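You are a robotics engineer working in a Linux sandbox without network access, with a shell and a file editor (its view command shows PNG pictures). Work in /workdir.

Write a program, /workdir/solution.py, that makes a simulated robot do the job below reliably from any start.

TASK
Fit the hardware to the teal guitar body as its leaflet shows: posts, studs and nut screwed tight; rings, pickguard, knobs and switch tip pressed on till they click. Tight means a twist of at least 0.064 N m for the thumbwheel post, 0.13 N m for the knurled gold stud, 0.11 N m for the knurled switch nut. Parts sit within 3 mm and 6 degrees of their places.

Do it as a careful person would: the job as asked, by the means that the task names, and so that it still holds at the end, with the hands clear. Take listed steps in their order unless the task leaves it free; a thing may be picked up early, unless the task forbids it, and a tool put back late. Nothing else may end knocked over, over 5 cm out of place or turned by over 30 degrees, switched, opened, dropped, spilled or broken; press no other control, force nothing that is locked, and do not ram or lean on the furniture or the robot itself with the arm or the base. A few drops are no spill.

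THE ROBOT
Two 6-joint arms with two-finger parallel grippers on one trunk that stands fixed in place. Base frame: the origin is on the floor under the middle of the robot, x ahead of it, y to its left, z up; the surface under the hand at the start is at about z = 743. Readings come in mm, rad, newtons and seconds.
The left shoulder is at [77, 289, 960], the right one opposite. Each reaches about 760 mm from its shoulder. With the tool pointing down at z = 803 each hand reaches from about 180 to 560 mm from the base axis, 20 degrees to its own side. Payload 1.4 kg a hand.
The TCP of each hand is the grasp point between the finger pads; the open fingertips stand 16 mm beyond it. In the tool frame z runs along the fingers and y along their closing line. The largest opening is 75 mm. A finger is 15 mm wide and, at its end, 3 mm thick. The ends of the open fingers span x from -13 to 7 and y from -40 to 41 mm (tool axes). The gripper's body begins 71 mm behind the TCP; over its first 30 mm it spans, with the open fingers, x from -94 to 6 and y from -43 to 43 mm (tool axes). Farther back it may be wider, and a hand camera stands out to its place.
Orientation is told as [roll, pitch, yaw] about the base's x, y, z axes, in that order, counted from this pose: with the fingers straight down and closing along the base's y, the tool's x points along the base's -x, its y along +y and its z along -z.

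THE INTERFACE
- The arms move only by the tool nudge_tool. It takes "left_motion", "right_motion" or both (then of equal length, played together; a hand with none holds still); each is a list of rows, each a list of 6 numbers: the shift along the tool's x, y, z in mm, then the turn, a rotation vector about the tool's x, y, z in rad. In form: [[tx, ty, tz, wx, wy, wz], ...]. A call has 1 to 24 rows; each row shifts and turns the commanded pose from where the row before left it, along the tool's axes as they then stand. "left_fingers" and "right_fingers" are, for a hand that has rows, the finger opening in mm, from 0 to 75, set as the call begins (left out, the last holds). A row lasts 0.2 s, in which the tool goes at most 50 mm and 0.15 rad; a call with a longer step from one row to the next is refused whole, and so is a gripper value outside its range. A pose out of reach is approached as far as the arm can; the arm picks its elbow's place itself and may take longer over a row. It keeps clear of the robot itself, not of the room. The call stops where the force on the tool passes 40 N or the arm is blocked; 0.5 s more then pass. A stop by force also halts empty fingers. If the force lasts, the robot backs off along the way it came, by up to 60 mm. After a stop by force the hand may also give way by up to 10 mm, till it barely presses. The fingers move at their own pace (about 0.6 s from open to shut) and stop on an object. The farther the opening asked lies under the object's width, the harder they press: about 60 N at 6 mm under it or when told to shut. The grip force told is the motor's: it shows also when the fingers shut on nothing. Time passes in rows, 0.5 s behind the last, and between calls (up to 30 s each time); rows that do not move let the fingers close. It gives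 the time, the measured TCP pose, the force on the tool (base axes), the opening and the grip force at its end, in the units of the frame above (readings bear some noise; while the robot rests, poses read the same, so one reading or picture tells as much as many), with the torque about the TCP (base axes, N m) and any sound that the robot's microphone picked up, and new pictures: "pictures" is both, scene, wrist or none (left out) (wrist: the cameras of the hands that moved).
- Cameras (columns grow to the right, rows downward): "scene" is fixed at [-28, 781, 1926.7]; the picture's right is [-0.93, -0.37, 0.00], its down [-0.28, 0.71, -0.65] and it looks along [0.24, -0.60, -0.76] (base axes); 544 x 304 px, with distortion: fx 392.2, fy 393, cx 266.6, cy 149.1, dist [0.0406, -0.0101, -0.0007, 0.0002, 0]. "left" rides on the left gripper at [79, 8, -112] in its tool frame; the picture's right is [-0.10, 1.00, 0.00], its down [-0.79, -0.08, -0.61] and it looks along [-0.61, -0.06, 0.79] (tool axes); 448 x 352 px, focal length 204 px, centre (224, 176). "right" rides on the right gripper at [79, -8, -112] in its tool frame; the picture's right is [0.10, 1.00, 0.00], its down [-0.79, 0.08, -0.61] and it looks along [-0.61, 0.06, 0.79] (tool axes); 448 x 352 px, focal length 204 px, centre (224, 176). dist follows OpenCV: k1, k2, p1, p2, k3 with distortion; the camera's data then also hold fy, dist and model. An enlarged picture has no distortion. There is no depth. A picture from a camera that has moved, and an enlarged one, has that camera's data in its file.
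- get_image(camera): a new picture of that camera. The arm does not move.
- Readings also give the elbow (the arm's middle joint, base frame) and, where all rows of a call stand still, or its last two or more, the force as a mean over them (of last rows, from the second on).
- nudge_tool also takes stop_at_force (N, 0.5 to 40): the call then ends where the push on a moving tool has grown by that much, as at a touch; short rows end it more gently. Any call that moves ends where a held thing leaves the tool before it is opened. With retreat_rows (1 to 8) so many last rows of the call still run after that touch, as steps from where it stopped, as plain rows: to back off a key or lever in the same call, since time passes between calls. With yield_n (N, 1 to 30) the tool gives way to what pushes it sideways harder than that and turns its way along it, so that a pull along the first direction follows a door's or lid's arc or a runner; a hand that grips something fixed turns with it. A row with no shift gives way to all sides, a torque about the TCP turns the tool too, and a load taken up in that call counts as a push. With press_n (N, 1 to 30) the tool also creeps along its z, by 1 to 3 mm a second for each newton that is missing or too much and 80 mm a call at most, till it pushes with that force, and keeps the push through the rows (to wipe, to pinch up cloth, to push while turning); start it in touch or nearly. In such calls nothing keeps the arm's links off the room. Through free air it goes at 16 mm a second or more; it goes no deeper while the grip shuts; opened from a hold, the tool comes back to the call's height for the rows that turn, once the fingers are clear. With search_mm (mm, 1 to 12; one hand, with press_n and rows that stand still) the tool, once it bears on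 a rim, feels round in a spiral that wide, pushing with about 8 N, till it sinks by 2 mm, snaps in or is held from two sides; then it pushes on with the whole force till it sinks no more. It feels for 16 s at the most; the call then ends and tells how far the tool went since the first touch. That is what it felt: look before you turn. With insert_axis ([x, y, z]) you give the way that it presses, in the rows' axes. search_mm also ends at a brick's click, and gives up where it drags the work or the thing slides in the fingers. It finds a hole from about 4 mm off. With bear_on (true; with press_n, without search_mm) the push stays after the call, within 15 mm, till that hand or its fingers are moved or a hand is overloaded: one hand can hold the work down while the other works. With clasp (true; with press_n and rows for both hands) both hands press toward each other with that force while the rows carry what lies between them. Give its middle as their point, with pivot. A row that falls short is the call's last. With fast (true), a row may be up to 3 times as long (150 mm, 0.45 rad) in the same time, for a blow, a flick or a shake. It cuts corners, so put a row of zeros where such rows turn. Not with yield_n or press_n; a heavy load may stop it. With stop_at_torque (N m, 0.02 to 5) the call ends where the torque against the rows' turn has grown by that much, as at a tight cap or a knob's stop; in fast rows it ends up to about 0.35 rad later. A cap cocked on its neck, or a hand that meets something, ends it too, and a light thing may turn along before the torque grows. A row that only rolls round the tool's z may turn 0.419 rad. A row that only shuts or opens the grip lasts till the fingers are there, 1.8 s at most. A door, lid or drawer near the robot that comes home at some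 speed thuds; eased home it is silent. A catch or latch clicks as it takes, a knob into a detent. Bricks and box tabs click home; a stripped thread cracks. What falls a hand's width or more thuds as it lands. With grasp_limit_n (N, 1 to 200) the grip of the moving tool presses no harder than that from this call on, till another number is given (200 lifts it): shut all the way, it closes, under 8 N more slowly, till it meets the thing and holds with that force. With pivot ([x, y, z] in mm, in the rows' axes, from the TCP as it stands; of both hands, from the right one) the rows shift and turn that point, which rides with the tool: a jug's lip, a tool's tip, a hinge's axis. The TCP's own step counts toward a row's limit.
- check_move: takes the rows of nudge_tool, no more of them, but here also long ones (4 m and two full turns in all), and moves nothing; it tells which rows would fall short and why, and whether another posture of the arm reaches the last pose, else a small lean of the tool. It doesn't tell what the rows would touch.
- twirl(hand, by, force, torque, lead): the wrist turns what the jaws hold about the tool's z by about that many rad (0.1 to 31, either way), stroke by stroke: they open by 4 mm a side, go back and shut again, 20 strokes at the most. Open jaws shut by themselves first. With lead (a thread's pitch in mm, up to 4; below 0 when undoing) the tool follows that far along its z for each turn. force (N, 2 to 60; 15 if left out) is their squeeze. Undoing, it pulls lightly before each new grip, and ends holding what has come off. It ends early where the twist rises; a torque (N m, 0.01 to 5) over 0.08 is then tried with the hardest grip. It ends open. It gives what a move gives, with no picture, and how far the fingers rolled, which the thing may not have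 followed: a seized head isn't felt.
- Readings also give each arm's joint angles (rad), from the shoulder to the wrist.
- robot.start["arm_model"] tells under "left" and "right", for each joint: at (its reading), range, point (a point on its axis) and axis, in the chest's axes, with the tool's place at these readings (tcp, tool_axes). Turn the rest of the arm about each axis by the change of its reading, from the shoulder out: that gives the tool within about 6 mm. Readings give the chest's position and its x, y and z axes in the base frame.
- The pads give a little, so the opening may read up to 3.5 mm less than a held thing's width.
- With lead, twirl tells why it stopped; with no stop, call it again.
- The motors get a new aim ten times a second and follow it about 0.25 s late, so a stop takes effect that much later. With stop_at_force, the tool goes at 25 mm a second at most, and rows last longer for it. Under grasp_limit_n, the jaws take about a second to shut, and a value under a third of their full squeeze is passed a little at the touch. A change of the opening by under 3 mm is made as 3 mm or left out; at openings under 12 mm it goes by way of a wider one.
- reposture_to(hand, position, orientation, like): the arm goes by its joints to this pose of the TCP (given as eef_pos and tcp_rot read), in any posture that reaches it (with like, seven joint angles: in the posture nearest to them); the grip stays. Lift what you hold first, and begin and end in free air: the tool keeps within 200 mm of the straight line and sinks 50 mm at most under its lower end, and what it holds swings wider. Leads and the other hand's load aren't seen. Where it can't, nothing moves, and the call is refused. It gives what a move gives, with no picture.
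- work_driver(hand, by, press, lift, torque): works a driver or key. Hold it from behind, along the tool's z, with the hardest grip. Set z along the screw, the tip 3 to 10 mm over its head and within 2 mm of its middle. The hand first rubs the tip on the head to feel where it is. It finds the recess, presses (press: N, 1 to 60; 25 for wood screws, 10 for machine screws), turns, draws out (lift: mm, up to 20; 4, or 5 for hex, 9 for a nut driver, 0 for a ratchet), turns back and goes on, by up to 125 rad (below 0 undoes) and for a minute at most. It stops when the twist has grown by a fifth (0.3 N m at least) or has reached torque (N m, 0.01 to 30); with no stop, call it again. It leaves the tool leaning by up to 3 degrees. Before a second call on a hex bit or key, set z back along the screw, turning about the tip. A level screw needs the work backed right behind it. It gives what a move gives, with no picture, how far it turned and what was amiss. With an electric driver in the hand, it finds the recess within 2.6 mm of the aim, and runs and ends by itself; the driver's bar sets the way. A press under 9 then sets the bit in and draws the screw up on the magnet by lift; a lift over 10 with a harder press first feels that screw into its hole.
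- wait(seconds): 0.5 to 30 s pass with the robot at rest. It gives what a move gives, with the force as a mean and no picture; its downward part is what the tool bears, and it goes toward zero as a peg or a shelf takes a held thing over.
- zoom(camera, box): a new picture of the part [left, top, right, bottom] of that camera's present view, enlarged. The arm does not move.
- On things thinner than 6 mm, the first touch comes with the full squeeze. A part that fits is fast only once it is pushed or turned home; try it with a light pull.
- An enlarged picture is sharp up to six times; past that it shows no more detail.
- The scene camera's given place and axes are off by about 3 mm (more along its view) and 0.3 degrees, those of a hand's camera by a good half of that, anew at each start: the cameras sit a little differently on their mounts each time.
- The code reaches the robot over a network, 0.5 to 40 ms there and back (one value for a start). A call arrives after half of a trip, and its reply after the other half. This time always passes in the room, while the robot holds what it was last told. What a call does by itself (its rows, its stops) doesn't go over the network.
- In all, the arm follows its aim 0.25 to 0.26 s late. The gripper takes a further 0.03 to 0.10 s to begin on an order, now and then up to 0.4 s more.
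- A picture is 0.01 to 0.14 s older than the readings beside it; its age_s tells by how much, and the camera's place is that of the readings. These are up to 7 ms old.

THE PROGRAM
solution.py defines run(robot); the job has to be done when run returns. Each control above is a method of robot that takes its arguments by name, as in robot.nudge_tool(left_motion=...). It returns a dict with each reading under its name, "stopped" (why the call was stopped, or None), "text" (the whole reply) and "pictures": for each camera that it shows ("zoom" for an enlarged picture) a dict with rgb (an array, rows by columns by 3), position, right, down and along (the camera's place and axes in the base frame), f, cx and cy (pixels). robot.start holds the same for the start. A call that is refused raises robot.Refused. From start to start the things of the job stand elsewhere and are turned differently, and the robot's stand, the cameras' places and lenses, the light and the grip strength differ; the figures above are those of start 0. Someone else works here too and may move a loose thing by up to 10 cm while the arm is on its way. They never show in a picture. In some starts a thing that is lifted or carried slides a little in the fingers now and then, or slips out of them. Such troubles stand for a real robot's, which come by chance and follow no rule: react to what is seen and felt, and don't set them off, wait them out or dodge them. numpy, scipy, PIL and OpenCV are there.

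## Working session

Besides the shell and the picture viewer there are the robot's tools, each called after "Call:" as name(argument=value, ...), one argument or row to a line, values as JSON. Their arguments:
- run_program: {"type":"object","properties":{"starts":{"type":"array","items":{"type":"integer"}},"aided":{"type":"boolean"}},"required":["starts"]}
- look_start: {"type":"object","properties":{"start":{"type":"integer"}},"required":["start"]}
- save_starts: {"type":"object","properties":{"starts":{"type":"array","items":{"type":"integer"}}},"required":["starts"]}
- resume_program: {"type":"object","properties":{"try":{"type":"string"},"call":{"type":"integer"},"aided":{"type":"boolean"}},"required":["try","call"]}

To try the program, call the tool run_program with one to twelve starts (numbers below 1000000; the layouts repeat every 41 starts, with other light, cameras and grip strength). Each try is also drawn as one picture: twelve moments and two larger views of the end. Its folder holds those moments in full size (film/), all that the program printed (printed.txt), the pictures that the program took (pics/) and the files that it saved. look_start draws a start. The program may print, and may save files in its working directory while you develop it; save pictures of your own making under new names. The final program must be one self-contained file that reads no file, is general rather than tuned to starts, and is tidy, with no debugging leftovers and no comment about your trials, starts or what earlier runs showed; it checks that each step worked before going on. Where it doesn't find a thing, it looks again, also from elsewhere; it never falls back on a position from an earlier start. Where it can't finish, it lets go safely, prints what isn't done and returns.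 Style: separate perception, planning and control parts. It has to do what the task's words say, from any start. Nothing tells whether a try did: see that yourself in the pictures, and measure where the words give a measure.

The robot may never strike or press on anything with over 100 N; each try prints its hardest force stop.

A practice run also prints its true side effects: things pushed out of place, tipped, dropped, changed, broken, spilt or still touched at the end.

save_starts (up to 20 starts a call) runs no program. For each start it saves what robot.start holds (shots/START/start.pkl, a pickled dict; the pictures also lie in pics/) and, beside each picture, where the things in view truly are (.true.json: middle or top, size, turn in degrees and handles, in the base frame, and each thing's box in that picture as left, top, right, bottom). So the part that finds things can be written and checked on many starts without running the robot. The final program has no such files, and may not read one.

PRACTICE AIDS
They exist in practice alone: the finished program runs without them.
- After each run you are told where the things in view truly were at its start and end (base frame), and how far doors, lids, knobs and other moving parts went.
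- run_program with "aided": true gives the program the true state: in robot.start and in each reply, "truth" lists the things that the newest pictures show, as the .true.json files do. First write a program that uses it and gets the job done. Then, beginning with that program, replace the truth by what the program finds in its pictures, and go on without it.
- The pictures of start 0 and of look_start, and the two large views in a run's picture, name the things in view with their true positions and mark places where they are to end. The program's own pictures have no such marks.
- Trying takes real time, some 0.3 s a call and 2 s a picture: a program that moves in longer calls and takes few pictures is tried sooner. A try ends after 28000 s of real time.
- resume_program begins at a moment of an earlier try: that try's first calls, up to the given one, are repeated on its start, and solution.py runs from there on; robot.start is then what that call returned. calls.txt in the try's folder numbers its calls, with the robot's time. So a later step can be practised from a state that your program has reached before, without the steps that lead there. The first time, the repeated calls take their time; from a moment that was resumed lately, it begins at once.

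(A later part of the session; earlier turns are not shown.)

```bash
cd /workdir && cat src/60_arm.py src/70_survey.py
```

```text
# =====================================================================================================
# CONTROL 1: one arm with soft, sticky joints, and its camera
# =====================================================================================================

STIFFNESS = np.array([80, 80, 80, 10, 10, 10]) * 1e3     # N mm / rad
LAG = np.array([(-4.3, -10, -10, -7, -7.5, -7.5),        # rad by which a motor trails its aim, either way
                (4.3, 7.5, 7, 7, 7.5, 7.5)]) * 1e-3
PLAY = np.array([2.7, 1.2, 0.8, 1.0, 1.4, 0.5]) * 1e-3   # rad by which a link trails its motor
SCATTER = np.array([1.8, 4, 5, 4, 2.5, 2.5]) * 1e-3      # rad by which a joint that moves misses its mark
SHOULDER, ROLL = np.eye(6)[[1, 5]]
ROW_LIMITS = np.array([49, 0.148])                       # mm and rad
VIEW = np.array([448, 352])


class Stopped(Trouble):
    """The robot ended a motion early."""


def fewest_joints(jacobian, error):
    """Turns that undo an error with as few joints as will do, since each that moves adds its own scatter."""
    options = []
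    for used in (np.arange(1, 64)[:, None] >> np.arange(6)) & 1:
        part = jacobian * used
        step = np.linalg.solve(part.T @ part + 20 * np.eye(6), part.T @ error)
        options.append((16 * length(part @ step - error) ** 2 + length(part * SCATTER) ** 2, step))
    return min(options, key=lambda option: option[0])[1]


class Arm:
    def __init__(self, robot, side):
        self.robot, self.side, self.sign = robot, side, 1 if side == "left" else -1
        self.base = np.array([60.0, 300.0 * self.sign, 959.9])
        self.mount, self.f = camera_mount(self.sign), robot.start["pictures"][side]["f"]
        self.errors = np.zeros(12)
        self.motors, self.slack = None, np.zeros(6)
        self.trim = np.zeros((2, 6))    # by which the motors are found to trail more than usual
        self.sounds = []
        self.held, self.grip, self.width = None, None, 0.0    # the part in the fingers, its pose and width there
        self.absorb(robot.start)
        self.aim, self.adrift = self.motors.copy(), True

    # ---- readings

    def absorb(self, reply):
        def read(name):
            return np.array(reply[f"{self.side}_{name}"], float)

        q, sign = read("joint angles"), self.sign
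        motors = np.array([-sign * q[0], q[1], q[3], q[4], sign * (q[5] - np.pi / 2), sign * q[6]])
        roll, pitch, yaw = read("tcp_rot")
        by_pose = backward(self.base, shift(read("eef_pos")) @ turn(Z * yaw) @ turn(Y * pitch) @ turn(X * roll) @ DOWN)
        if np.abs(by_pose - motors).max() < 0.008:
            motors = (motors + by_pose) / 2
        if self.motors is not None:
            self.slack = np.clip(self.slack - (motors - self.motors), -PLAY, PLAY)
        self.motors, self.opening, self.moment = motors, float(read("opening")), read("moment")
        self.force = read("mean force" if f"{self.side}_mean force" in reply else "contact_force")
        self.sounds += [str(value) for name, value in reply.items() if "sound" in name or "heard" in name]
        return reply

    @property
    def links(self):
        return self.motors + self.slack

    @property
    def angles(self):
        return self.links + self.errors[:6] + self.errors[6:12] * (self.links - USUAL_ANGLES)

    @property
    def tool(self):
        return forward(self.base, self.angles)

    @property
    def clicked(self):
        return any("snap" in sound or "click" in sound for sound in self.sounds)

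    @property
    def empty(self):
        return self.opening < 0.6 * self.width - 1.6

    def as_read(self, angles):
        return USUAL_ANGLES + (angles - self.errors[:6] - USUAL_ANGLES) / (1 + self.errors[6:12])

    # ---- pictures

    @property
    def screens(self):
        return hand_solids(self.tool, self.opening)

    def finder(self, tool=None):
        """A blank picture with the whole view's geometry."""
        return Picture(np.zeros((*VIEW[::-1], 0)), self.f, VIEW / 2, (self.tool if tool is None else tool) @ self.mount)

    def picture(self, middle=VIEW / 2, zoom=1.0):
        half = VIEW / zoom / 2
        middle = np.clip(middle, half, VIEW - half)
        if zoom > 1.05:
            shot = self.robot.zoom(camera=self.side, box=np.r_[middle - half, middle + half].tolist())["pictures"]["zoom"]
        else:
            shot = self.robot.get_image(camera=self.side)["pictures"][self.side]
        return Picture(shot["rgb"], shot["f"], (shot["cx"], shot["cy"]), self.tool @ self.mount, self.screens)

    def picture_of(self, points, margin):
        """The closest picture that shows the points with so many mm around them."""
        finder = self.finder()
        pixels = np.clip(finder.project(points), 0, VIEW)
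        extent = np.ptp(pixels, axis=0) + 2 * margin * self.f / max(np.median(finder.depth(points)), 50)
        return self.picture((pixels.min(0) + pixels.max(0)) / 2, np.clip((VIEW / extent).min(), 1, 6))

    def panorama(self, zoom=4):
        """The half of the view that the hand leaves free, pieced together from enlarged pictures."""
        tiles = [self.picture(VIEW * (column + 0.5, row + 0.5) / zoom, zoom * 0.99)
                 for row in range((zoom + 1) // 2) for column in range(zoom)]
        return pieced_together(self.picture(), tiles)

    # ---- motion

    def synchronise(self):
        """Give the robot an absolute aim, since rows only ever move it by differences."""
        pose = forward(self.base, self.aim)
        orientation = Rotation.from_matrix((pose @ DOWN)[:3, :3]).as_euler("xyz").tolist()
        try:
            reply = self.robot.reposture_to(hand=self.side, position=origin(pose).tolist(), orientation=orientation)
        except self.robot.Refused:
            return
        self.adrift = bool(self.absorb(reply)["stopped"])

    def rows(self, aims):
        poses = forward(self.base, np.vstack([self.aim, aims]))
        steps = np.linalg.inv(poses[:-1]) @ poses[1:]
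        return np.c_[steps[:, :3, 3], Rotation.from_matrix(steps[:, :3, :3]).as_rotvec()]

    def play(self, aims, opening=None, **options):
        """Send aims for the motors, a fifth of a second each."""
        aims = np.clip(aims, RANGES[:, 0] + 0.004, RANGES[:, 1] - 0.004)
        longest = ROW_LIMITS * (3 if options.get("fast") else 1)
        while (sizes := np.linalg.norm(self.rows(aims).reshape(-1, 2, 3), axis=2) / longest).max() > 1:
            aims = np.vstack([np.linspace(a, b, int(size) + 2)[1:] for a, b, size in zip([self.aim, *aims], aims, sizes.max(1))])
        if opening is not None:
            options[f"{self.side}_fingers"] = float(np.clip(opening, 0, 75))
        for part in np.array_split(aims, -(-len(aims) // 24)):
            reply = self.absorb(self.robot.nudge_tool(**{f"{self.side}_motion": self.rows(part).tolist()}, **options))
            self.aim = part[-1]
            failure = reply["stopped"] or next((name for name in reply if "out of reach" in name), None)
            if failure:
                self.aim, self.adrift = self.motors.copy(), True
                raise Stopped(f"the {self.side} arm: {failure}")

    def lead_at(self, angles):
        """How far below or above the links the aims must lie to move them; the shoulder's share grows with its load."""
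        out = length((origin(joint_frames(self.base, angles)[4]) - self.base)[:2])
        return LAG * (1 + SHOULDER * np.interp(out, (280, 420, 490), (0, 0.6, 1.1))) + np.outer([-1, 1], PLAY) + self.trim

    def learn(self, ways, wanted):
        """Take note of how far the joints that were led down (-1) or up (1) fell short."""
        short = np.clip(wanted - self.links, LAG[0], LAG[1])
        self.trim = np.clip(self.trim + 0.25 * short * (ways == [[-1], [1]]), 0.8 * LAG[0], -0.8 * LAG[0])

    def follow(self, path, opening=None, rest=1, free=True, fingers_first=False, **options):
        """Move through true joint angles, with aims that lead by as much as friction and play take up."""
        path = self.as_read(np.asarray(path))
        limits, lead, aims = self.lead_at(path[-1]), self.aim - self.links, []
        for angles, step in zip(path, np.diff(np.vstack([self.links, path]), axis=0)):
            lead = np.clip(np.clip(lead, *limits) + step * np.ptp(limits, axis=0) / 0.001, *limits)
            aims.append(angles + lead)
        self.play([self.aim] * fingers_first + aims + aims[-1:] * rest, opening, **options)
        if free and rest:
            self.learn(np.select(lead == limits, (-1, 1), 0), path[-1])

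    def step(self, turns, free=True, rows=1, **options):
        """Turn some joints a little, while the aims of the others rest in the middle of their friction."""
        limits, wanted, before = self.lead_at(self.motors), self.links + turns, self.motors
        aim = wanted + np.select([turns < 0, turns > 0], limits, limits.mean(0) - self.slack)
        self.play(np.linspace(aim - turns, aim, rows + 1)[1:], **options)
        if free:
            self.learn(np.sign(turns), wanted + np.sign(turns) * SCATTER * (np.abs(self.motors - before) < 0.0008))

    def relax(self, rows=1, **options):
        """Bring all aims to where the joints neither push nor move."""
        self.play(np.linspace(self.aim, self.motors + self.lead_at(self.motors).mean(0), rows + 1)[1:], **options)

    def miss(self, pose, point):
        """The shift of a point on the tool, and the turn, that are still lacking to a pose."""
        return np.r_[apply(pose, point) - apply(self.tool, point), rotvec(pose @ inverse(self.tool))]

    def settle(self, pose, point, weights, tries=8):
        """Close in on a pose till the weighted miss is under 1."""
        for _ in range(tries):
            error = weights @ self.miss(pose, point)
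            say('   settle', _, self.miss(pose, point) * [1, 1, 1, 57, 57, 57], length(error))  #D
            if length(error) < 1:
                break
            self.step(fewest_joints(weights @ jacobian_at(self.base, self.angles, apply(self.tool, point)), error))

    def line(self, start, end, speed):
        """Angles along a straight line that is eased in and out; speed is in mm a row."""
        span = max(length(origin(end) - origin(start)), 150 * length(rotvec(end @ inverse(start))))
        path = backward(self.base, np.array([blend(start, end, share) for share in eased(span / speed)]))
        if leeway(self.as_read(path)).min() < -0.02:
            raise Trouble(f"a pose is out of the {self.side} arm's reach")
        return path

    def glide(self, pose, speed=12.0, **options):
        self.follow(self.line(self.tool, pose, speed), **options)

    def push(self, pose, point, force):
        """Aim so far beyond a pose that the joints' springs press a point of the tool down with a force (N)."""
        angles = backward(self.base, pose)
        give = -force * jacobian_at(self.base, angles, apply(pose, point))[2] / STIFFNESS
        aim = self.as_read(angles) + give + np.clip(give, *self.lead_at(angles))
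        self.play(np.vstack([np.linspace(self.aim, aim, 7)[1:], aim, aim]))
# =====================================================================================================
# CONTROL 2: moving about the bench, and looking it over
# =====================================================================================================

class Robot:
    """Both arms and the bench. One arm works at a time, while the other is parked."""

    def __init__(self, robot):
        self.arms = self.left, self.right = [Arm(robot, side) for side in ("left", "right")]
        self.bench = None

    def nearest(self, place):
        return min(self.arms, key=lambda arm: length(place - arm.base))

    def travel(self, arm, goal, opening=None):
        for other in self.arms:
            if other is not arm:
                self.park(other)
        self.move(arm, goal, opening)

    def park(self, arm):
        pose = hand_pose([270, 350 if arm is self.left else -310, 960])
        if length(origin(arm.tool) - origin(pose)) > 30:
            self.move(arm, pose)

    def move(self, arm, goal, opening=None):
        if arm.adrift:
            arm.synchronise()
        relief = Relief(np.full(GRID_SIZE, BODY_LEVEL)) if self.bench is None else self.bench.relief(arm.held)
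        load = np.zeros((0, 3)) if arm.held is None else apply(arm.grip, arm.held.kind.shape.corners)
        widest = max(arm.opening, opening or 0)
        arm.follow(route(arm, goal, relief, load, widest, 30 if arm.held is None else 22), opening, rest=2)


class Surveyor:
    """Finds the body, the errors of the arms and the parts."""

    CALIBRATION_VIEWS = [(0, 0, 290, 0, 0.1), (40, 40, 190, -1.4, 0), (-40, -50, 190, -0.7, 0.4),
                         (-40, 40, 180, 0, -0.2), (30, -30, 250, 0.7, 0.4), (0, 30, 190, 1.4, 0)]

    def __init__(self, robot):
        self.robot = robot
        self.views = {arm: [] for arm in robot.arms}

    def note_view(self, arm, sighting, picture):
        self.views[arm].append((arm.links, inverse(sighting.pose) @ picture.camera))
        body, errors = fit_arms(self.views)
        for each in errors:
            each.errors = errors[each]
        return body

    def first_sight(self):
        for arm, eye in ((self.robot.right, (250, -170, 1110)), (self.robot.left, (250, 60, 1110)),
                         (self.robot.right, (350, -220, 1130))):
            self.robot.travel(arm, viewpoint(arm, np.array(eye), 0, 0.05))
            picture = arm.picture()
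            sighting = find_body(picture)
            if sighting.support > 0.55:
                return self.note_view(arm, sighting, picture)
        raise Trouble("the guitar body is not to be seen")

    def calibrate(self):
        for arm in self.robot.arms:
            arm.mount = fit_mount(arm.picture_of(apply(arm.tool, fingers_shape(75).edges[:, :3]), 6), arm.mount, arm.opening)
        body = self.first_sight()
        for arm, along in ((self.robot.right, -20), (self.robot.left, -130)):
            for x, y, distance, roll, tilt in self.CALIBRATION_VIEWS:
                middle = apply(body, [along + x, y, 0])
                yaw = np.arctan2(*(middle - arm.base)[1::-1]) + roll
                eye = apply(hand_pose(middle, yaw, tilt), distance * VIEWING_LINE)
                self.robot.travel(arm, viewpoint(arm, eye, yaw, tilt))
                picture = arm.picture((VIEW[0] / 2, 0), 1.3)
                sighting = match_body(body, picture, 40)
                if sighting.support < 0.55:
                    sighting = find_body(picture)
                say(arm.side, 'cal', sighting.support, origin(sighting.pose) - origin(body))  #D
                if sighting.support > 0.55:
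                    body = self.note_view(arm, sighting, picture)
            if len(self.views[arm]) < 3:
                raise Trouble(f"the {arm.side} camera does not see the body")
        self.robot.bench = Bench(body)

    def overview(self, relief=None):
        """Pictures of the table on both sides of the body."""
        robot, bench = self.robot, self.robot.bench
        x, y = bench.body[:2, 3]
        pictures = []
        for arm, *eye, yaw, tilt in [(robot.left, x, y + 230, 1.5, 0.1), (robot.left, x - 20, y + 420, 0, 0.25),
                                     (robot.left, x, y + 600, -1.5, 0.1), (robot.left, 200, y + 420, 0, 0),
                                     (robot.right, x, y - 130, -1.5, 0.1), (robot.right, x - 20, y - 300, 0, 0.25),
                                     (robot.right, 200, y - 300, 0, 0)]:
            robot.travel(arm, viewpoint(arm, np.r_[eye, bench.table + 350], yaw, tilt, relief), 75)
            pictures.append(arm.panorama())
            keep('survey', pictures[-1], G=bench.body, side=arm.side)  #D
        return pictures

    def look_over(self):
        pictures = self.overview()
        self.robot.bench.take_stock(pictures)
        self.robot.bench.chart(pictures)

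    def face(self, place, distance, roll=0.0):
        """Bring the nearer camera to where it has a place well in view; return its arm."""
        arm = self.robot.nearest(place)
        self.robot.travel(arm, facing(arm, place, distance, roll, self.robot.bench.relief()), 75)
        return arm

    def look_at_body(self):
        bench = self.robot.bench
        picture = self.face(apply(bench.body, -30 * X), 330).picture()
        sighting = match_body(bench.body, picture, 40)
        if sighting.support < 0.45:
            sighting = find_body(picture)
        say('body again', sighting.support, six(inverse(bench.body) @ sighting.pose))  #D
        if sighting.support > 0.45:
            bench.move_body(upright(sighting.pose))

    def check_on(self, part):
        """See whether a part is still where it was; if it is not, look for it."""
        if part.pose is not None:
            with suppress(Trouble):
                return sight_part(self.face(part.middle, 230), self.robot.bench, part, 18, least=0.7)
        self.look_for(part)

    def look_for(self, part):
        """Find a part again: first round the place where it was, from several sides, then all over the bench."""
        bench, pictures = self.robot.bench, []
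        place, part.pose = None if part.pose is None else np.r_[part.middle[:2], bench.table], None
        for distance, roll, least in () if place is None else ((330, 0, 0.7), (400, 1.3, 0.65), (400, -1.3, 0.6)):
            with suppress(Trouble):
                pictures.append(self.face(place, distance, roll).panorama())
                keep('again', pictures[-1], G=bench.body)  #D
                bench.take_stock(pictures, least, on_body=True)
            if part.pose is not None:
                return
        bench.take_stock(pictures + self.overview(bench.relief()), on_body=True)
        if part.pose is None:
            raise Trouble(f"a {part.kind.name} is nowhere to be seen")
```

```bash
cd /workdir && cat src/80_skills.py src/90_job.py
```

```text
# =====================================================================================================
# CONTROL 3: taking, placing, pressing and screwing
# =====================================================================================================

WRIST_DRAG = 0.16     # N m that the wrist's friction may add to the torque that it tells
PRESSES = (16, 23, 29, 33)
GROPING = [(0, 0), (0, 0), (0.7, 0), (-0.7, 0), (0, 0), (0, 0.6), (0, -0.6), (1.4, 0), (-1.4, 0)]


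class Hand:
    """What one arm can do with one part."""

    def __init__(self, robot, arm, part):
        self.robot, self.arm, self.bench, self.part, self.kind = robot, arm, robot.bench, part, part.kind

    # ---- taking and letting go

    def hover(self, grasp):
        """How far over its grasp the fingers are just clear of the part."""
        pose = self.part.pose
        return apply(pose, self.kind.shape.corners)[:, 2].max() - apply(pose @ grasp, FINGERTIP)[:, 2].min() + 6

    def above(self, grasp, height):
        return within_reach(self.arm, self.part.pose @ grasp, height)

    def rise(self, height, speed=8, **options):
        self.arm.glide(within_reach(self.arm, self.arm.tool, height), speed, **options)

    def approach(self, grasp):
        self.robot.travel(self.arm, self.above(grasp, self.hover(grasp) + 30), 75)
        sight_part(self.arm, self.bench, self.part, 18)

    def straddle(self, grasp, opening):
        """Lower the open fingers round the part."""
        arm = self.arm
        for height, tolerances in ((self.hover(grasp), (2, 2, 4)), (0, (1.3, 1.3, 0.8))):
            weights = np.diag(1 / np.r_[tolerances, 0.04, 0.04, 0.03 if self.kind.folds else 0.1])
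            arm.glide(self.above(grasp, height + 1), 7, opening=opening if height else None)
            for _ in range(3):
                arm.settle(self.above(grasp, height), PAD, weights, 5)
                sight_part(arm, self.bench, self.part, 5)
                say(' take', height, arm.miss(self.above(grasp, height), PAD)[:3], arm.force)  #D
                if length(weights @ arm.miss(self.above(grasp, height), PAD)) < 1.4:
                    break

    def check_grip(self, width):
        say(' closed', self.arm.opening, width, self.arm.force)  #D
        self.arm.width = width
        if self.arm.empty or self.arm.opening > width + 4:
            raise Lost(f"the fingers missed the {self.kind.name}")

    def take(self, grasp, width):
        arm = self.arm
        self.straddle(grasp, width + 2 * PICK_GAP)
        arm.play([arm.aim], 0)
        self.check_grip(width)
        arm.held, arm.grip = self.part, inverse(arm.tool) @ self.part.pose
        arm.grip = shift(-Y * apply(arm.grip @ grasp, PAD)[1]) @ arm.grip
        self.rise(16, 5)
        sight_grip(arm, 1.0)

    def let_go(self):
        arm = self.arm
        self.part.pose, arm.held = arm.tool @ arm.grip, None
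        gap = finger_room(shift(Z) @ arm.tool, arm.width, self.bench.beside(self.part))
        arm.relax()
        self.rise(35, opening=arm.width + 2 * max(gap, RELEASE_GAP), fingers_first=True)

    def fall(self):
        """How the held part's foot shifts, per rad, when the shoulder alone lowers it."""
        arm = self.arm
        return jacobian_at(arm.base, arm.angles, origin(arm.tool @ arm.grip))[:3] @ SHOULDER

    def lower(self, depth):
        self.arm.step(SHOULDER * depth / -self.fall()[2], False, 4)

    def put_down(self, target):
        arm = self.arm
        target = handiest(arm, target, self.bench.relief(self.part), PICK_GAP)
        self.robot.travel(arm, within_reach(arm, target @ inverse(arm.grip), 20))
        sight_grip(arm, 1.0)
        arm.glide(within_reach(arm, target @ inverse(arm.grip), 7), 6)
        self.lower(17)
        say(' down', six(inverse(target) @ arm.tool @ arm.grip), (arm.aim - arm.links) * 1e3, arm.lead_at(arm.motors)[1] * 1e3)  #D
        self.let_go()
        sight_part(arm, self.bench, self.part, 10)

    def draw_nearer(self):
        """Slide a part that cannot be gripped where it lies along the table, with the shut fingertips behind it."""
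        arm, part = self.arm, self.part
        self.approach(best_drag(self.bench, arm, part)[0])
        start, way = best_drag(self.bench, arm, part)
        self.robot.travel(arm, self.above(start, self.hover(start) + 8))
        sight_part(arm, self.bench, part, 8)
        arm.glide(self.above(start, 0), 5, opening=0, fingers_first=True)
        low = self.above(start, -4)
        arm.follow(np.vstack([arm.line(arm.tool, low, 3), arm.line(low, shift(way) @ low, 5)]), free=False)
        keep('drag', arm.picture_of(apply(part.pose, self.kind.shape.corners), 40), kind=self.kind.name, pose=shift(way * .7) @ part.pose)  #D
        part.pose = shift(0.7 * way) @ part.pose
        self.rise(40)

    # ---- fitting; a seat is the fitted part's pose in the body's frame

    def look(self, seat, loose=1.0):
        """The part's pose in its seat's frame."""
        arm, bench, part = self.arm, self.bench, self.part
        if arm.held is None:
            picture = sight_part(arm, bench, part, 5 * loose)
        else:
            picture = sight_grip(arm, min(loose / 2, 1), bench.around(part, origin(arm.tool)))
        sight_body(arm, bench, origin(seat), loose, [picture], part.solids)
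        say(' at', six(inverse(bench.body @ seat) @ part.pose), 'F', arm.force, 'open', arm.opening)  #D
        return inverse(bench.body @ seat) @ part.pose

    def over(self, seat, height):
        """The tool's pose with the held part so high over its seat."""
        return self.bench.body @ seat @ shift(Z * height) @ inverse(self.arm.grip)

    def bring(self, seat):
        """Carry the part over its seat; return the seat, turned as suits the hand."""
        body = self.bench.body
        seat = inverse(body) @ handiest(self.arm, body @ seat, self.bench.relief(self.part), RELEASE_GAP)
        self.robot.travel(self.arm, within_reach(self.arm, self.over(seat, self.kind.entries[0]), 12))
        self.look(seat, 4)
        return seat

    def aim(self, seat, level, offset, height=2.6):
        """Hold the part so high over a level that the shoulder alone would lower it onto its seat's axis there."""
        arm, kind = self.arm, self.kind
        tolerance = 0.35 if kind in HUMBUCKERS else 1.5 if level > 20 else 0.5
        drift = self.fall() / -self.fall()[2]
        weights = np.diag([1 / tolerance, 1 / tolerance, 1.4 / height, 40, 40, 0.8 * kind.shape.radius / tolerance if kind.folds else 4])
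        weights[:2, 2] = drift[:2] / tolerance
        for _ in range(3):
            pose = shift(offset - drift * height) @ self.over(seat, level)
            if length(weights @ arm.miss(pose, origin(arm.grip))) < 1.25:
                break
            arm.settle(pose, origin(arm.grip), weights, 6)
            if self.look(seat)[2, 3] < level - 1.8:
                break

    def enter(self, seat, level):
        """Lower the held part past a level over its seat at which it meets the body."""
        arm = self.arm
        for offset in GROPING:
            arm.glide(self.over(seat, level + 3.5), 5)
            self.look(seat)
            self.aim(seat, level, apply(turn(Z * heading(arm.tool)), [*offset, 0]))
            self.lower(arm.tool[2, 3] - self.over(seat, level - 6)[2, 3])
            if self.look(seat)[2, 3] < level - 1.8:
                return
            say(' MISSED')  #D
        raise Trouble(f"the {self.kind.name} does not go in")

    def press(self, seat, force):
        """Push the held part down and ease off again; tell how high over its seat it is then."""
        arm = self.arm
        height = (inverse(self.bench.body @ seat) @ arm.tool @ arm.grip)[2, 3]
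        with suppress(Stopped):
            arm.push(self.over(seat, height), origin(arm.grip), force)
        say(' pressed', force, arm.force, arm.sounds, six(inverse(self.bench.body @ seat) @ arm.tool @ arm.grip))  #D
        arm.relax(4)
        return self.look(seat)[2, 3]

    def insert(self, seat):
        """Lead the held part down to where it rests in its seat; one that clicks is pressed home."""
        arm, kind = self.arm, self.kind
        arm.sounds.clear()
        for level in kind.entries:
            self.enter(seat, level)
        arm.glide(self.over(seat, kind.rest), 4, free=False)
        self.look(seat)
        if not any(self.press(seat, force) < kind.rest + 2.5 for force in (4, 7, 10)) and not arm.clicked:
            raise Trouble(f"the {kind.name} sticks on its way down")
        for force in PRESSES:
            if kind.clicks and not arm.clicked:
                self.press(seat, force)
        if kind.clicks and not arm.clicked:
            raise Trouble(f"the {kind.name} does not click")

    # ---- screwing

    def yaw(self):
        straight = np.arctan2(*(self.part.middle - self.arm.base)[1::-1])
        return straight + wrap(heading(self.arm.tool @ DOWN) - straight)

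    def turning_pose(self, sweep, yaw, sink=0.0):
        return shift(origin(self.part.pose) - Z * sink) @ turning_grasp(self.kind, yaw, sweep.tilt)

    def stroke(self, sweep, start, end, sink=0.0, pace=0.14, **options):
        """Turn the hand about the part's axis, from one yaw to another."""
        yaws = np.linspace(start, end, int(abs(end - start) / pace) + 2)[1:]
        path = backward(self.arm.base, np.array([self.turning_pose(sweep, yaw, sink) for yaw in yaws]))
        if np.isnan(path).any():
            raise Trouble(f"the {self.kind.name} is out of the {self.arm.side} arm's reach")
        self.arm.follow(path, **options)

    def holds_against(self, sweep, torque):
        """Twist the gripped part a little farther; tell whether it stands the torque."""
        for yaw in self.yaw() - np.arange(1, 8) * 0.025:
            self.stroke(sweep, yaw, yaw, rest=0, free=False)
            say('  twist', (self.arm.aim - self.arm.motors)[5] * 1e3, self.yaw(), self.arm.moment, self.arm.force)  #D
            if self.arm.moment[2] > torque:
                return True
        return False

    def screw(self, seat, sweep):
        """Turn the part, which stands loose in its thread, stroke by stroke till a fresh grip cannot turn it."""
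        arm, part, width = self.arm, self.part, self.kind.grips[0][3]
        torque = self.kind.torque + WRIST_DRAG
        self.approach(inverse(part.pose) @ self.turning_pose(sweep, sweep.first))
        self.look(seat, 4)
        sweep = best_sweep([arm], [sweep.tilt], self.bench, part)
        self.straddle(inverse(part.pose) @ self.turning_pose(sweep, sweep.first), width + 2 * sweep.gap)
        turned, seen = 0.0, 0.0
        while turned < 70:
            try:
                self.stroke(sweep, sweep.first, sweep.last, 1.0, opening=0, fingers_first=True, rest=0, free=False,
                            stop_at_torque=torque)
            except Stopped:
                say('  stopped', turned, self.yaw(), sweep.first, sweep.last)  #D
                self.check_grip(width)
                if sweep.first - self.yaw() < 0.35 and self.holds_against(sweep, torque):
                    arm.grip = inverse(arm.tool) @ part.pose
                    return self.let_go()
            self.check_grip(width)
            turned += max(sweep.first - self.yaw(), 0.5)
            say(' stroke', turned, sweep.first, sweep.last, sweep.gap, arm.moment, arm.force, arm.opening)  #D
            self.stroke(sweep, self.yaw(), sweep.first, pace=0.3, opening=width + 2 * sweep.gap, fingers_first=True, fast=True)
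            if turned > seen + 2.5:
                seen = turned
                self.look(seat)
                sweep = best_sweep([arm], [sweep.tilt], self.bench, part)
                if abs(sweep.first - self.yaw()) > 0.1:
                    self.stroke(sweep, self.yaw(), sweep.first, -2.0, 0.3, fast=True)
            arm.settle(self.turning_pose(sweep, sweep.first), PAD, np.diag([0.6, 0.6, 0.8, 20, 20, 8]), 4)
        raise Trouble(f"the {self.kind.name} does not get tight")
# =====================================================================================================
# THE JOB: the leaflet's steps, each checked and, if need be, tried again
# =====================================================================================================

ATTEMPTS = 8


def lies_on(upper, lower):
    """Whether a loose part rests on another."""
    if upper is lower or upper.pose is None or upper.seat is not None or upper.middle[2] < lower.middle[2] - 2:
        return False
    outlines = [cv2.convexHull(np.float32(apply(part.pose, part.kind.shape.corners)[:, :2])) for part in (upper, lower)]
    return cv2.intersectConvexConvex(*outlines)[0] > 25 and (lean(upper.pose) > lean(lower.pose) + 0.1
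                                                             or upper.middle[2] > lower.middle[2] + 2)


class Fitter:
    def __init__(self, robot):
        self.robot = Robot(robot)
        self.surveyor = Surveyor(self.robot)
        self.done, self.in_hand = 0, None

    @property
    def bench(self):
        return self.robot.bench

    def work(self):
        self.surveyor.calibrate()
        self.surveyor.look_over()
        for kind, seat in STEPS:
            self.do_step(kind, seat)
            self.done += 1

    def do_step(self, kind, seat):
        failures = {part: 0 for part in self.bench.parts if part.kind is kind and part.seat is None}
        for _ in range(ATTEMPTS):
            part = min(failures, key=lambda each: self.reluctance(each, seat) + 1000 * (failures[each] // 3))
            try:
                return self.fit_part(part, seat)
            except Trouble as trouble:
                print(f"Trying again: {trouble}.")
                say('TROUBLE', trouble, [(f.name, f.lineno) for f in __import__('traceback').extract_tb(trouble.__traceback__)][1:])  #D
                failures[part] += 1
                self.recover()
        raise Trouble(f"a {kind.name} could not be fitted")

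    def reluctance(self, part, seat):
        """Of parts that are alike, the one that is in the seat already comes first, then one that lies free and near."""
        if part.pose is None:
            return 900
        distance = length(part.middle - origin(self.bench.body @ seat))
        return -np.inf if distance < 25 else distance + 400 * any(lies_on(other, part) for other in self.bench.parts)

    def in_seat(self, part, seat, height):
        """Whether a part is on its seat's axis, upright, and not higher over it than it should be."""
        offset = inverse(self.bench.body @ seat) @ part.pose
        askew = abs(wrap(heading(offset), 2 * np.pi / part.kind.folds)) if part.kind.folds else 0
        return length(offset[:2, 3]) < 2.5 and -3 < offset[2, 3] < height + 2.5 and lean(offset) < 0.1 and askew < 0.09

    def fit_part(self, part, seat):
        kind, bench, self.in_hand = part.kind, self.bench, part
        if part.pose is None:
            self.surveyor.look_for(part)
        if length(part.middle - origin(bench.body @ seat)) < 25:
            Hand(self.robot, self.surveyor.face(part.middle, 230), part).look(seat, 4)
        if not part.fast and (kind.clicks or not self.in_seat(part, seat, kind.rest)):
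            hand = self.fetch(part, seat)
            turned = hand.bring(seat)
            try:
                hand.insert(turned)
            finally:
                part.fast = kind.clicks and hand.arm.clicked
            hand.let_go()
            hand.look(turned, 2)
        if kind.torque and self.in_seat(part, seat, kind.rest + 2 * part.fast):
            sweep = best_sweep(self.robot.arms, (0, 0.1, 0.2, 0.3, 0.45), bench, part)
            hand, part.fast = Hand(self.robot, sweep.arm, part), True
            say('sweep', sweep.arm.side, sweep.tilt, sweep.first - sweep.last)  #D
            hand.screw(seat, sweep)
            hand.look(seat, 2)
        if not self.in_seat(part, seat, 0):
            raise Trouble(f"the {kind.name} is not seated")
        bench.record_fitted(part, seat)

    def fetch(self, part, seat):
        """Get a part into a hand that can fit it or, with no seat given, only out of the way."""
        for other in self.bench.parts:
            if seat is not None and lies_on(other, part):
                self.fetch(other, None)
        for _ in range(7):
            move = self.approach(part, seat)
            if move is None:
                Hand(self.robot, self.robot.nearest(part.middle), part).draw_nearer()
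                self.surveyor.look_for(part)
                continue
            hand = Hand(self.robot, move.arm, part)
            hand.take(move.grasp, move.width)
            if not move.last:
                hand.put_down(move.target)
            if move.last or seat is None:
                return hand
        raise Trouble(f"the {part.kind.name} does not get to its place")

    def approach(self, part, seat):
        """Plan a part's next move and go there, till what is seen from close by bears the plan out."""
        self.in_hand, before = part, None
        for _ in range(3):
            move = next_move(self.bench, self.robot.arms, part, None if seat is None else self.bench.body @ seat)
            if move is None or (before is not None and move.like(before)):
                break
            Hand(self.robot, move.arm, part).approach(move.grasp)
            before = move
        return move

    def free_hands(self):
        """Put down or let go of whatever is held, and lift the hands clear."""
        for arm in self.robot.arms:
            hand = arm.held and Hand(self.robot, arm, arm.held)
            if hand and not hand.part.fast and not arm.empty:
                with suppress(Trouble):
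                    arm.relax(3)
                    hand.rise(35, 5)
                    hand.put_down(spare_place(self.bench, arm))
            with suppress(Trouble):
                if arm.held:
                    hand.let_go()
                elif arm.tool[2, 3] < BODY_LEVEL + 60:
                    arm.relax(3, opening=arm.opening + 8)
                    arm.glide(within_reach(arm, arm.tool, 40), 8)

    def recover(self):
        self.free_hands()
        with suppress(Trouble):
            self.surveyor.look_at_body()
            self.surveyor.check_on(self.in_hand)

    def stand_clear(self):
        self.free_hands()
        for arm in self.robot.arms:
            with suppress(Trouble):
                self.robot.park(arm)


def run(robot):
    fitter = Fitter(robot)
    try:
        fitter.work()
        print("All the hardware is fitted.")
    except Trouble as trouble:
        print(f"Stopping: {trouble}.")
        print("Not done:", ", ".join(kind.name for kind, _ in STEPS[fitter.done:]))
    fitter.stand_clear()
```

```bash
cd /workdir && cat dev/lib.py dev/spy.py dev/steps.py dev/head.txt dev/ed.py dev/m.sh dev/p.sh dev/show.py; cat solution.py; ls runs
```

```text
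import glob,sys,os
for _f in sorted(glob.glob(os.environ.get('SRC','/workdir/src')+'/*.py')):
    exec(compile(open(_f).read(),_f,'exec'),globals())
import pickle,time,json
np.set_printoptions(precision=2,suppress=True,linewidth=200)
cv2.setNumThreads(1)
def topic(p):
    c=np.eye(4);c[:3,:3]=Rotation.from_matrix(np.stack([p['right'],p['down'],p['along']],1)).as_matrix();c[:3,3]=p['position']
    return Picture(p['rgb'],p['f'],(p['cx'],p['cy']),c)
def draw(pic,items,screens=(),k=1,crop=None,flip=True):
    im=cv2.resize(pic.rgb[...,::-1],None,fx=k,fy=k,interpolation=cv2.INTER_CUBIC)
    U=[]
    for n,(sh,pose) in enumerate(items):
        P,T,S=sh.outline_from(pose,pic.eye,[*screens,*pic.hand],pic.shows)
        if not len(P): continue
        a=pic.project(P-T*S[:,None]*.25)*k-.5;b=pic.project(P+T*S[:,None]*.25)*k-.5;U.append(a)
        for u,v in zip(a,b): cv2.line(im,tuple(map(int,u*16)),tuple(map(int,v*16)),[(0,0,255),(255,0,255),(255,0,0)][n%3],1,cv2.LINE_AA,4)
    if crop and U:
        c=(U[0].min(0)+U[0].max(0))/2;im=cv2.getRectSubPix(im,crop,(float(int(c[0])),float(int(c[1]))))
    return np.ascontiguousarray(im[::-1,::-1] if flip else im)
SPY=None
def say(*a):
    a=[round(float(x),2) if isinstance(x,(float,np.floating)) else x for x in a]
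    SPY.say(*a) if SPY else print(*a)
def pack(p): return (cv2.imencode('.jpg',p.rgb[...,::-1],[1,97,cv2.IMWRITE_JPEG_SAMPLING_FACTOR,0x111111])[1],p.f,p.centre,p.camera,[s.corners for s in p.hand])
def unpack(t): return Picture(np.ascontiguousarray(cv2.imdecode(t[0],1)[...,::-1]),*t[1:4],[Solid(c) for c in t[4]])
def keep(tag,p,**kw):
    if SPY: pickle.dump(dict(tag=tag,n=SPY.n,pic=pack(p),**kw),SPY.pics);SPY.pics.flush()
KINDS={k.name:k for k,_ in STEPS}
def six(T): return np.r_[origin(T),np.degrees(rotvec(T))]
job_run=run;del run
"""dev wrapper: logs calls and pictures of the run into its folder"""
import lib
from lib import *
class Spy:
    def __init__(s,robot):
        s._r=robot;s.start=robot.start;s.Refused=robot.Refused;s.n=0;s.T={};s.t0=time.time();s.last=robot.start;s.t=0;s.truth=robot.start.get('truth')
        s.out=open('notes.txt','w');s.calls=open('calls.pkl','wb');s.pics=open('pics.pkl','wb');s.np=0;lib.SPY=s
    def say(s,*a): print('[%d %.0fs]'%(s.n,s.t),*[round(x,2) if isinstance(x,float) else x for x in a],file=s.out,flush=True)
    def __getattr__(s,name):
        def call(**kw):
            t=time.time();s.n+=1
            try: r=getattr(s._r,name)(**kw)
            except s.Refused as e: s.say('REFUSED',name,e);raise
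            dt=time.time()-t;e=s.T.setdefault(name,[0,0]);e[0]+=1;e[1]+=dt;s.last=r;s.t=r.get('t',s.t);s.truth=r.get('truth') or s.truth
            pickle.dump((s.n,name,kw,dt,{k:v for k,v in r.items() if k not in('pictures','text')}),s.calls)
            odd={k:v for k,v in r.items() if not k.startswith(('left_','right_','chest')) and k not in('t','text','pictures','truth','taken') and 'joints allow' not in k and 'f, cx' not in k and v is not None}
            if odd and name!='check_move': s.say('   >>',name,odd)
            return r
        return call
    def done(s):
        s.say('real %.0f cpu %.0f'%(time.time()-s.t0,time.process_time()),{k:(v[0],round(v[1])) for k,v in s.T.items()});s.calls.close();s.pics.close()
def load(f):
    o=[];f=open(f,'rb')
    while 1:
        try:o.append(pickle.load(f))
        except Exception: return o

class _P(pickle.Pickler):
    def persistent_id(s,o): return 'robot' if isinstance(o,Spy) else o.name if isinstance(o,Kind) else None
def checkpoint(R,tag):
    _P(open(f'state_{lib.SPY.n}.pkl','wb')).dump(R);say('CHECKPOINT',tag,lib.SPY.n)
def restore(spy,run,n):
    class U(pickle.Unpickler):
        def persistent_load(s,i): return spy if i=='robot' else KINDS[i]
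    R=U(open(f'/workdir/runs/{run}/state_{n}.pkl','rb')).load()
    if spy: spy.n=n
    return R
def truth(name): return [(t['centre'],t.get('tilt'),t.get('yaw'),t['foot_top_z']) for t in lib.SPY.truth or [] if name in t['name']]
from spy import *
def steps(F,I):
    for i in I:
        kind,seat=STEPS[i];say('=====',i,kind.name)
        try: F.do_step(kind,seat)
        except Trouble as e: say('FAILED',e)
        except Exception:
            import traceback;say('CRASH',''.join(l for l in traceback.format_exc().splitlines(1) if not l.startswith('    ')));F.free_hands()
        checkpoint(F,'done %d'%i)
def begin(robot):
    F=Fitter(robot);F.surveyor.calibrate();F.surveyor.look_over();checkpoint(F,'surveyed');say('missing',[p.kind.name for p in F.bench.missing]);return F
ST=int(os.getcwd().split('start')[-1]) if 'start' in os.getcwd() else None
import sys; sys.path.insert(0,'/workdir/dev')
from spy import *
import traceback
def run(robot):
    robot=Spy(robot)
    try: work(robot)
    except Exception: say("".join(l for l in traceback.format_exc().splitlines(1) if not l.startswith("    ")))
    finally: robot.done()
import glob
def sub(f,*pairs):
    p=glob.glob(f'/workdir/src/{f}*')[0] if '/' not in f else f;s=open(p).read()
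    for a,b in zip(pairs[::2],pairs[1::2]):
        if isinstance(a,tuple):
            i=s.index(a[0]);j=s.index(a[1],i+1) if a[1] else len(s);s=s[:i]+b+s[j:]
        else:
            assert s.count(a)==1,(s.count(a),a);s=s.replace(a,b)
    open(p,'w').write(s)
#!/bin/bash
# m.sh run include-regex [from] [to] [width]
cat /workdir/runs/$1/notes.txt | awk -v a=${3:-0} -v b=${4:-99999} '{n=substr($1,2)+0; if(substr($1,1,1)=="[")m=n; if(m>=a&&m<=b)print}' | grep -E "$2" | sed -E 's/ +/ /g; s/\[ /[/g; s/([0-9]\.[0-9])[0-9]/\1/g; s/\.0\b//g' | cut -c1-${5:-150}
#!/bin/bash
# p.sh run regex from to width (line numbers of printed.txt)
awk -v a=${3:-0} -v b=${4:-999999} 'NR>=a&&NR<=b{print NR" "$0}' /workdir/runs/$1/printed.txt | grep -E "$2" | sed -E 's/ +/ /g; s/\[ /[/g; s/([0-9]\.[0-9])[0-9]/\1/g; s/\.0\b//g'"; s/[(']//g; s/\),//g" | cut -c1-${5:-150}
"""show.py run from to tags [n] [size]"""
from spy import *; from plot import *
run,a,b,tags=sys.argv[1:5];N=int(sys.argv[5]) if len(sys.argv)>5 else 12;W=int(sys.argv[6]) if len(sys.argv)>6 else 300
D=[d for d in load(glob.glob(f'/workdir/runs/{run}*')[0]+'/pics.pkl') if int(a)<=d['n']<=int(b) and (tags=='all' or d['tag'] in tags.split(','))] if '_' not in run else [d for d in load(f'/workdir/runs/{run}/pics.pkl') if int(a)<=d['n']<=int(b) and (tags=='all' or d['tag'] in tags.split(','))]
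if len(D)>N: D=[D[i] for i in np.linspace(0,len(D)-1,N).round().astype(int)]
ims=[]
for d in D:
    p=unpack(d['pic']);it=[]
    if 'kind' in d and d.get('pose') is not None:
        sh=KINDS[d['kind']].shape;r=sh.radius*1.1+9;p=p.toward(apply(d['pose'],sh.middle),r,2*r/W);it=[(sh,d['pose'])]
    elif d['tag']=='body': it=[(BODY,d['pose'])]
    ims.append(draw(p,[] if os.environ.get('RAW') else it,k=W/p.size[0]))
save(ims,max(1,min(len(ims),1500//W)),labels=['%d %s'%(d['n'],d['tag']) for d in D])
import sys; sys.path.insert(0,'/workdir/dev')
from spy import *
import traceback
def run(robot):
    robot=Spy(robot)
    try: work(robot)
    except Exception: say("".join(l for l in traceback.format_exc().splitlines(1) if not l.startswith("    ")))
    finally: robot.done()
from steps import *
def work(robot):
    F=begin(robot);steps(F,{4:[2,3,15,16],16:[5,17,18,19],3:[0,1,9,10,11],2:[9,17,18],9:[12,9,10,11],11:[0,1,18,19],19:[2,4,9,10,11]}[ST]);F.stand_clear()
002_start0
003_start1
004_start1
005_start1
006_start1
007_start1
008_start1
009_start2
009_start4
010_start1
010_start2
010_start4
011_start1
011_start11
011_start15
011_start2
011_start3
011_start7
012_start1
013_start1
014_start1
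015_start1
016_start1
017_start1
018_start1
019_start1
020_start1
021_start10
021_start13
021_start16
021_start18
021_start19
021_start4
021_start5
022_start19
023_start19
024_start11
024_start16
024_start19
024_start2
024_start3
024_start4
024_start9
```

```bash
cd /workdir && dev/p.sh 024_start2 'plan|TROUBLE|sweep|MISSED|Stopp|Not done' 0 99999 220 | head -50; head -5 runs/024_start2/calls.txt; ls runs/024_start2 | head
```

```text
1 0.0 s zoom
2 0.1 s zoom
3 0.9 s reposture_to
4 2.6 s nudge_tool
5 3.4 s reposture_to
calls.txt
film
film.png
pics
printed.txt
solution.pybash: dev/p.sh: Permission denied
```

```bash
cd /workdir && chmod +x dev/*.sh; dev/p.sh 024_start2 'plan|TROUBLE|sweep|MISSED|Stopp|Not done' 0 99999 220 | head -50
```

```text
35 plan thumbwheel post n 1 total 1.1 pick 0 put 1.1 left tilt -0.1 -0.1 from [445.3 205 752.8 ] to 0 [407.6 -120.1 775.6] mins [0. 2.2] [1 0. ]
37 plan thumbwheel post n 1 total 1.2 pick 0.1 put 1.1 left tilt -0.1 -0.1 from [441.9 204.6 749.1] to 0 [407.6 -120.1 775.6] mins [0. 2.1] [1 0. ]
94 sweep right 0 4.1
133 TROUBLE the hands have no room to turn the thumbwheel post [fit_part, 79 screw, 233 best_sweep, 330)]
139 sweep right 0 4.1
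175 plan thumbwheel post n 1 total 0 pick 0 put 0 left tilt -0 -0 from [242.1 216 753.2] to 0 [333.2 -119.7 776.8] mins [0. 0.6] [0 0. ]
177 plan thumbwheel post n 1 total 0 pick 0 put 0 left tilt -0 -0 from [240.6 213.8 753.2] to 0 [333.2 -119.7 776.8] mins [0. 0.6] [0 0. ]
231 MISSED
265 MISSED
281 MISSED
305 MISSED
339 MISSED
373 MISSED
407 MISSED
430 MISSED
464 MISSED
466 TROUBLE the thumbwheel post does not go in [fit_part, 70 insert, 170 enter, 153)]
472 plan thumbwheel post n 1 total 0 pick 0 put 0 right tilt 0 -0 from [295.5 -132.2 799.4] to 0 [334.1 -121.4 775.2] mins [0 0. ] [0 0. ]
474 plan thumbwheel post n 1 total 0 pick 0 put 0 right tilt 0 -0 from [294.9 -131.7 799.6] to 0 [334.1 -121.4 775.2] mins [0 0. ] [0 0. ]
507 sweep right 0 4.1
560 TROUBLE the hands have no room to turn the thumbwheel post [fit_part, 79 screw, 233 best_sweep, 330)]
566 sweep right 0 4.1
572 TROUBLE the hands have no room to turn the thumbwheel post [fit_part, 79 screw, 213 best_sweep, 330)]
578 sweep right 0 4.1
584 TROUBLE the hands have no room to turn the thumbwheel post [fit_part, 79 screw, 213 best_sweep, 330)]
590 sweep right 0 4.1
596 TROUBLE the hands have no room to turn the thumbwheel post [fit_part, 79 screw, 213 best_sweep, 330)]
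602 sweep right 0 4.1
608 TROUBLE the hands have no room to turn the thumbwheel post [fit_part, 79 screw, 213 best_sweep, 330)]
614 sweep right 0 4.1
620 TROUBLE the hands have no room to turn the thumbwheel post [fit_part, 79 screw, 213 best_sweep, 330)]
626 sweep right 0 4.1
632 TROUBLE the hands have no room to turn the thumbwheel post [fit_part, 79 screw, 213 best_sweep, 330)]
635 Stopping: a thumbwheel post could not be fitted.
636 Not done: thumbwheel post, tailpiece, gold stud, gold stud, bridge, black humbucker, silver humbucker, cream humbucker, pickup ring, pickup ring, pickup ring, pickguard, black knob, black knob, amber knob, amber knob
```

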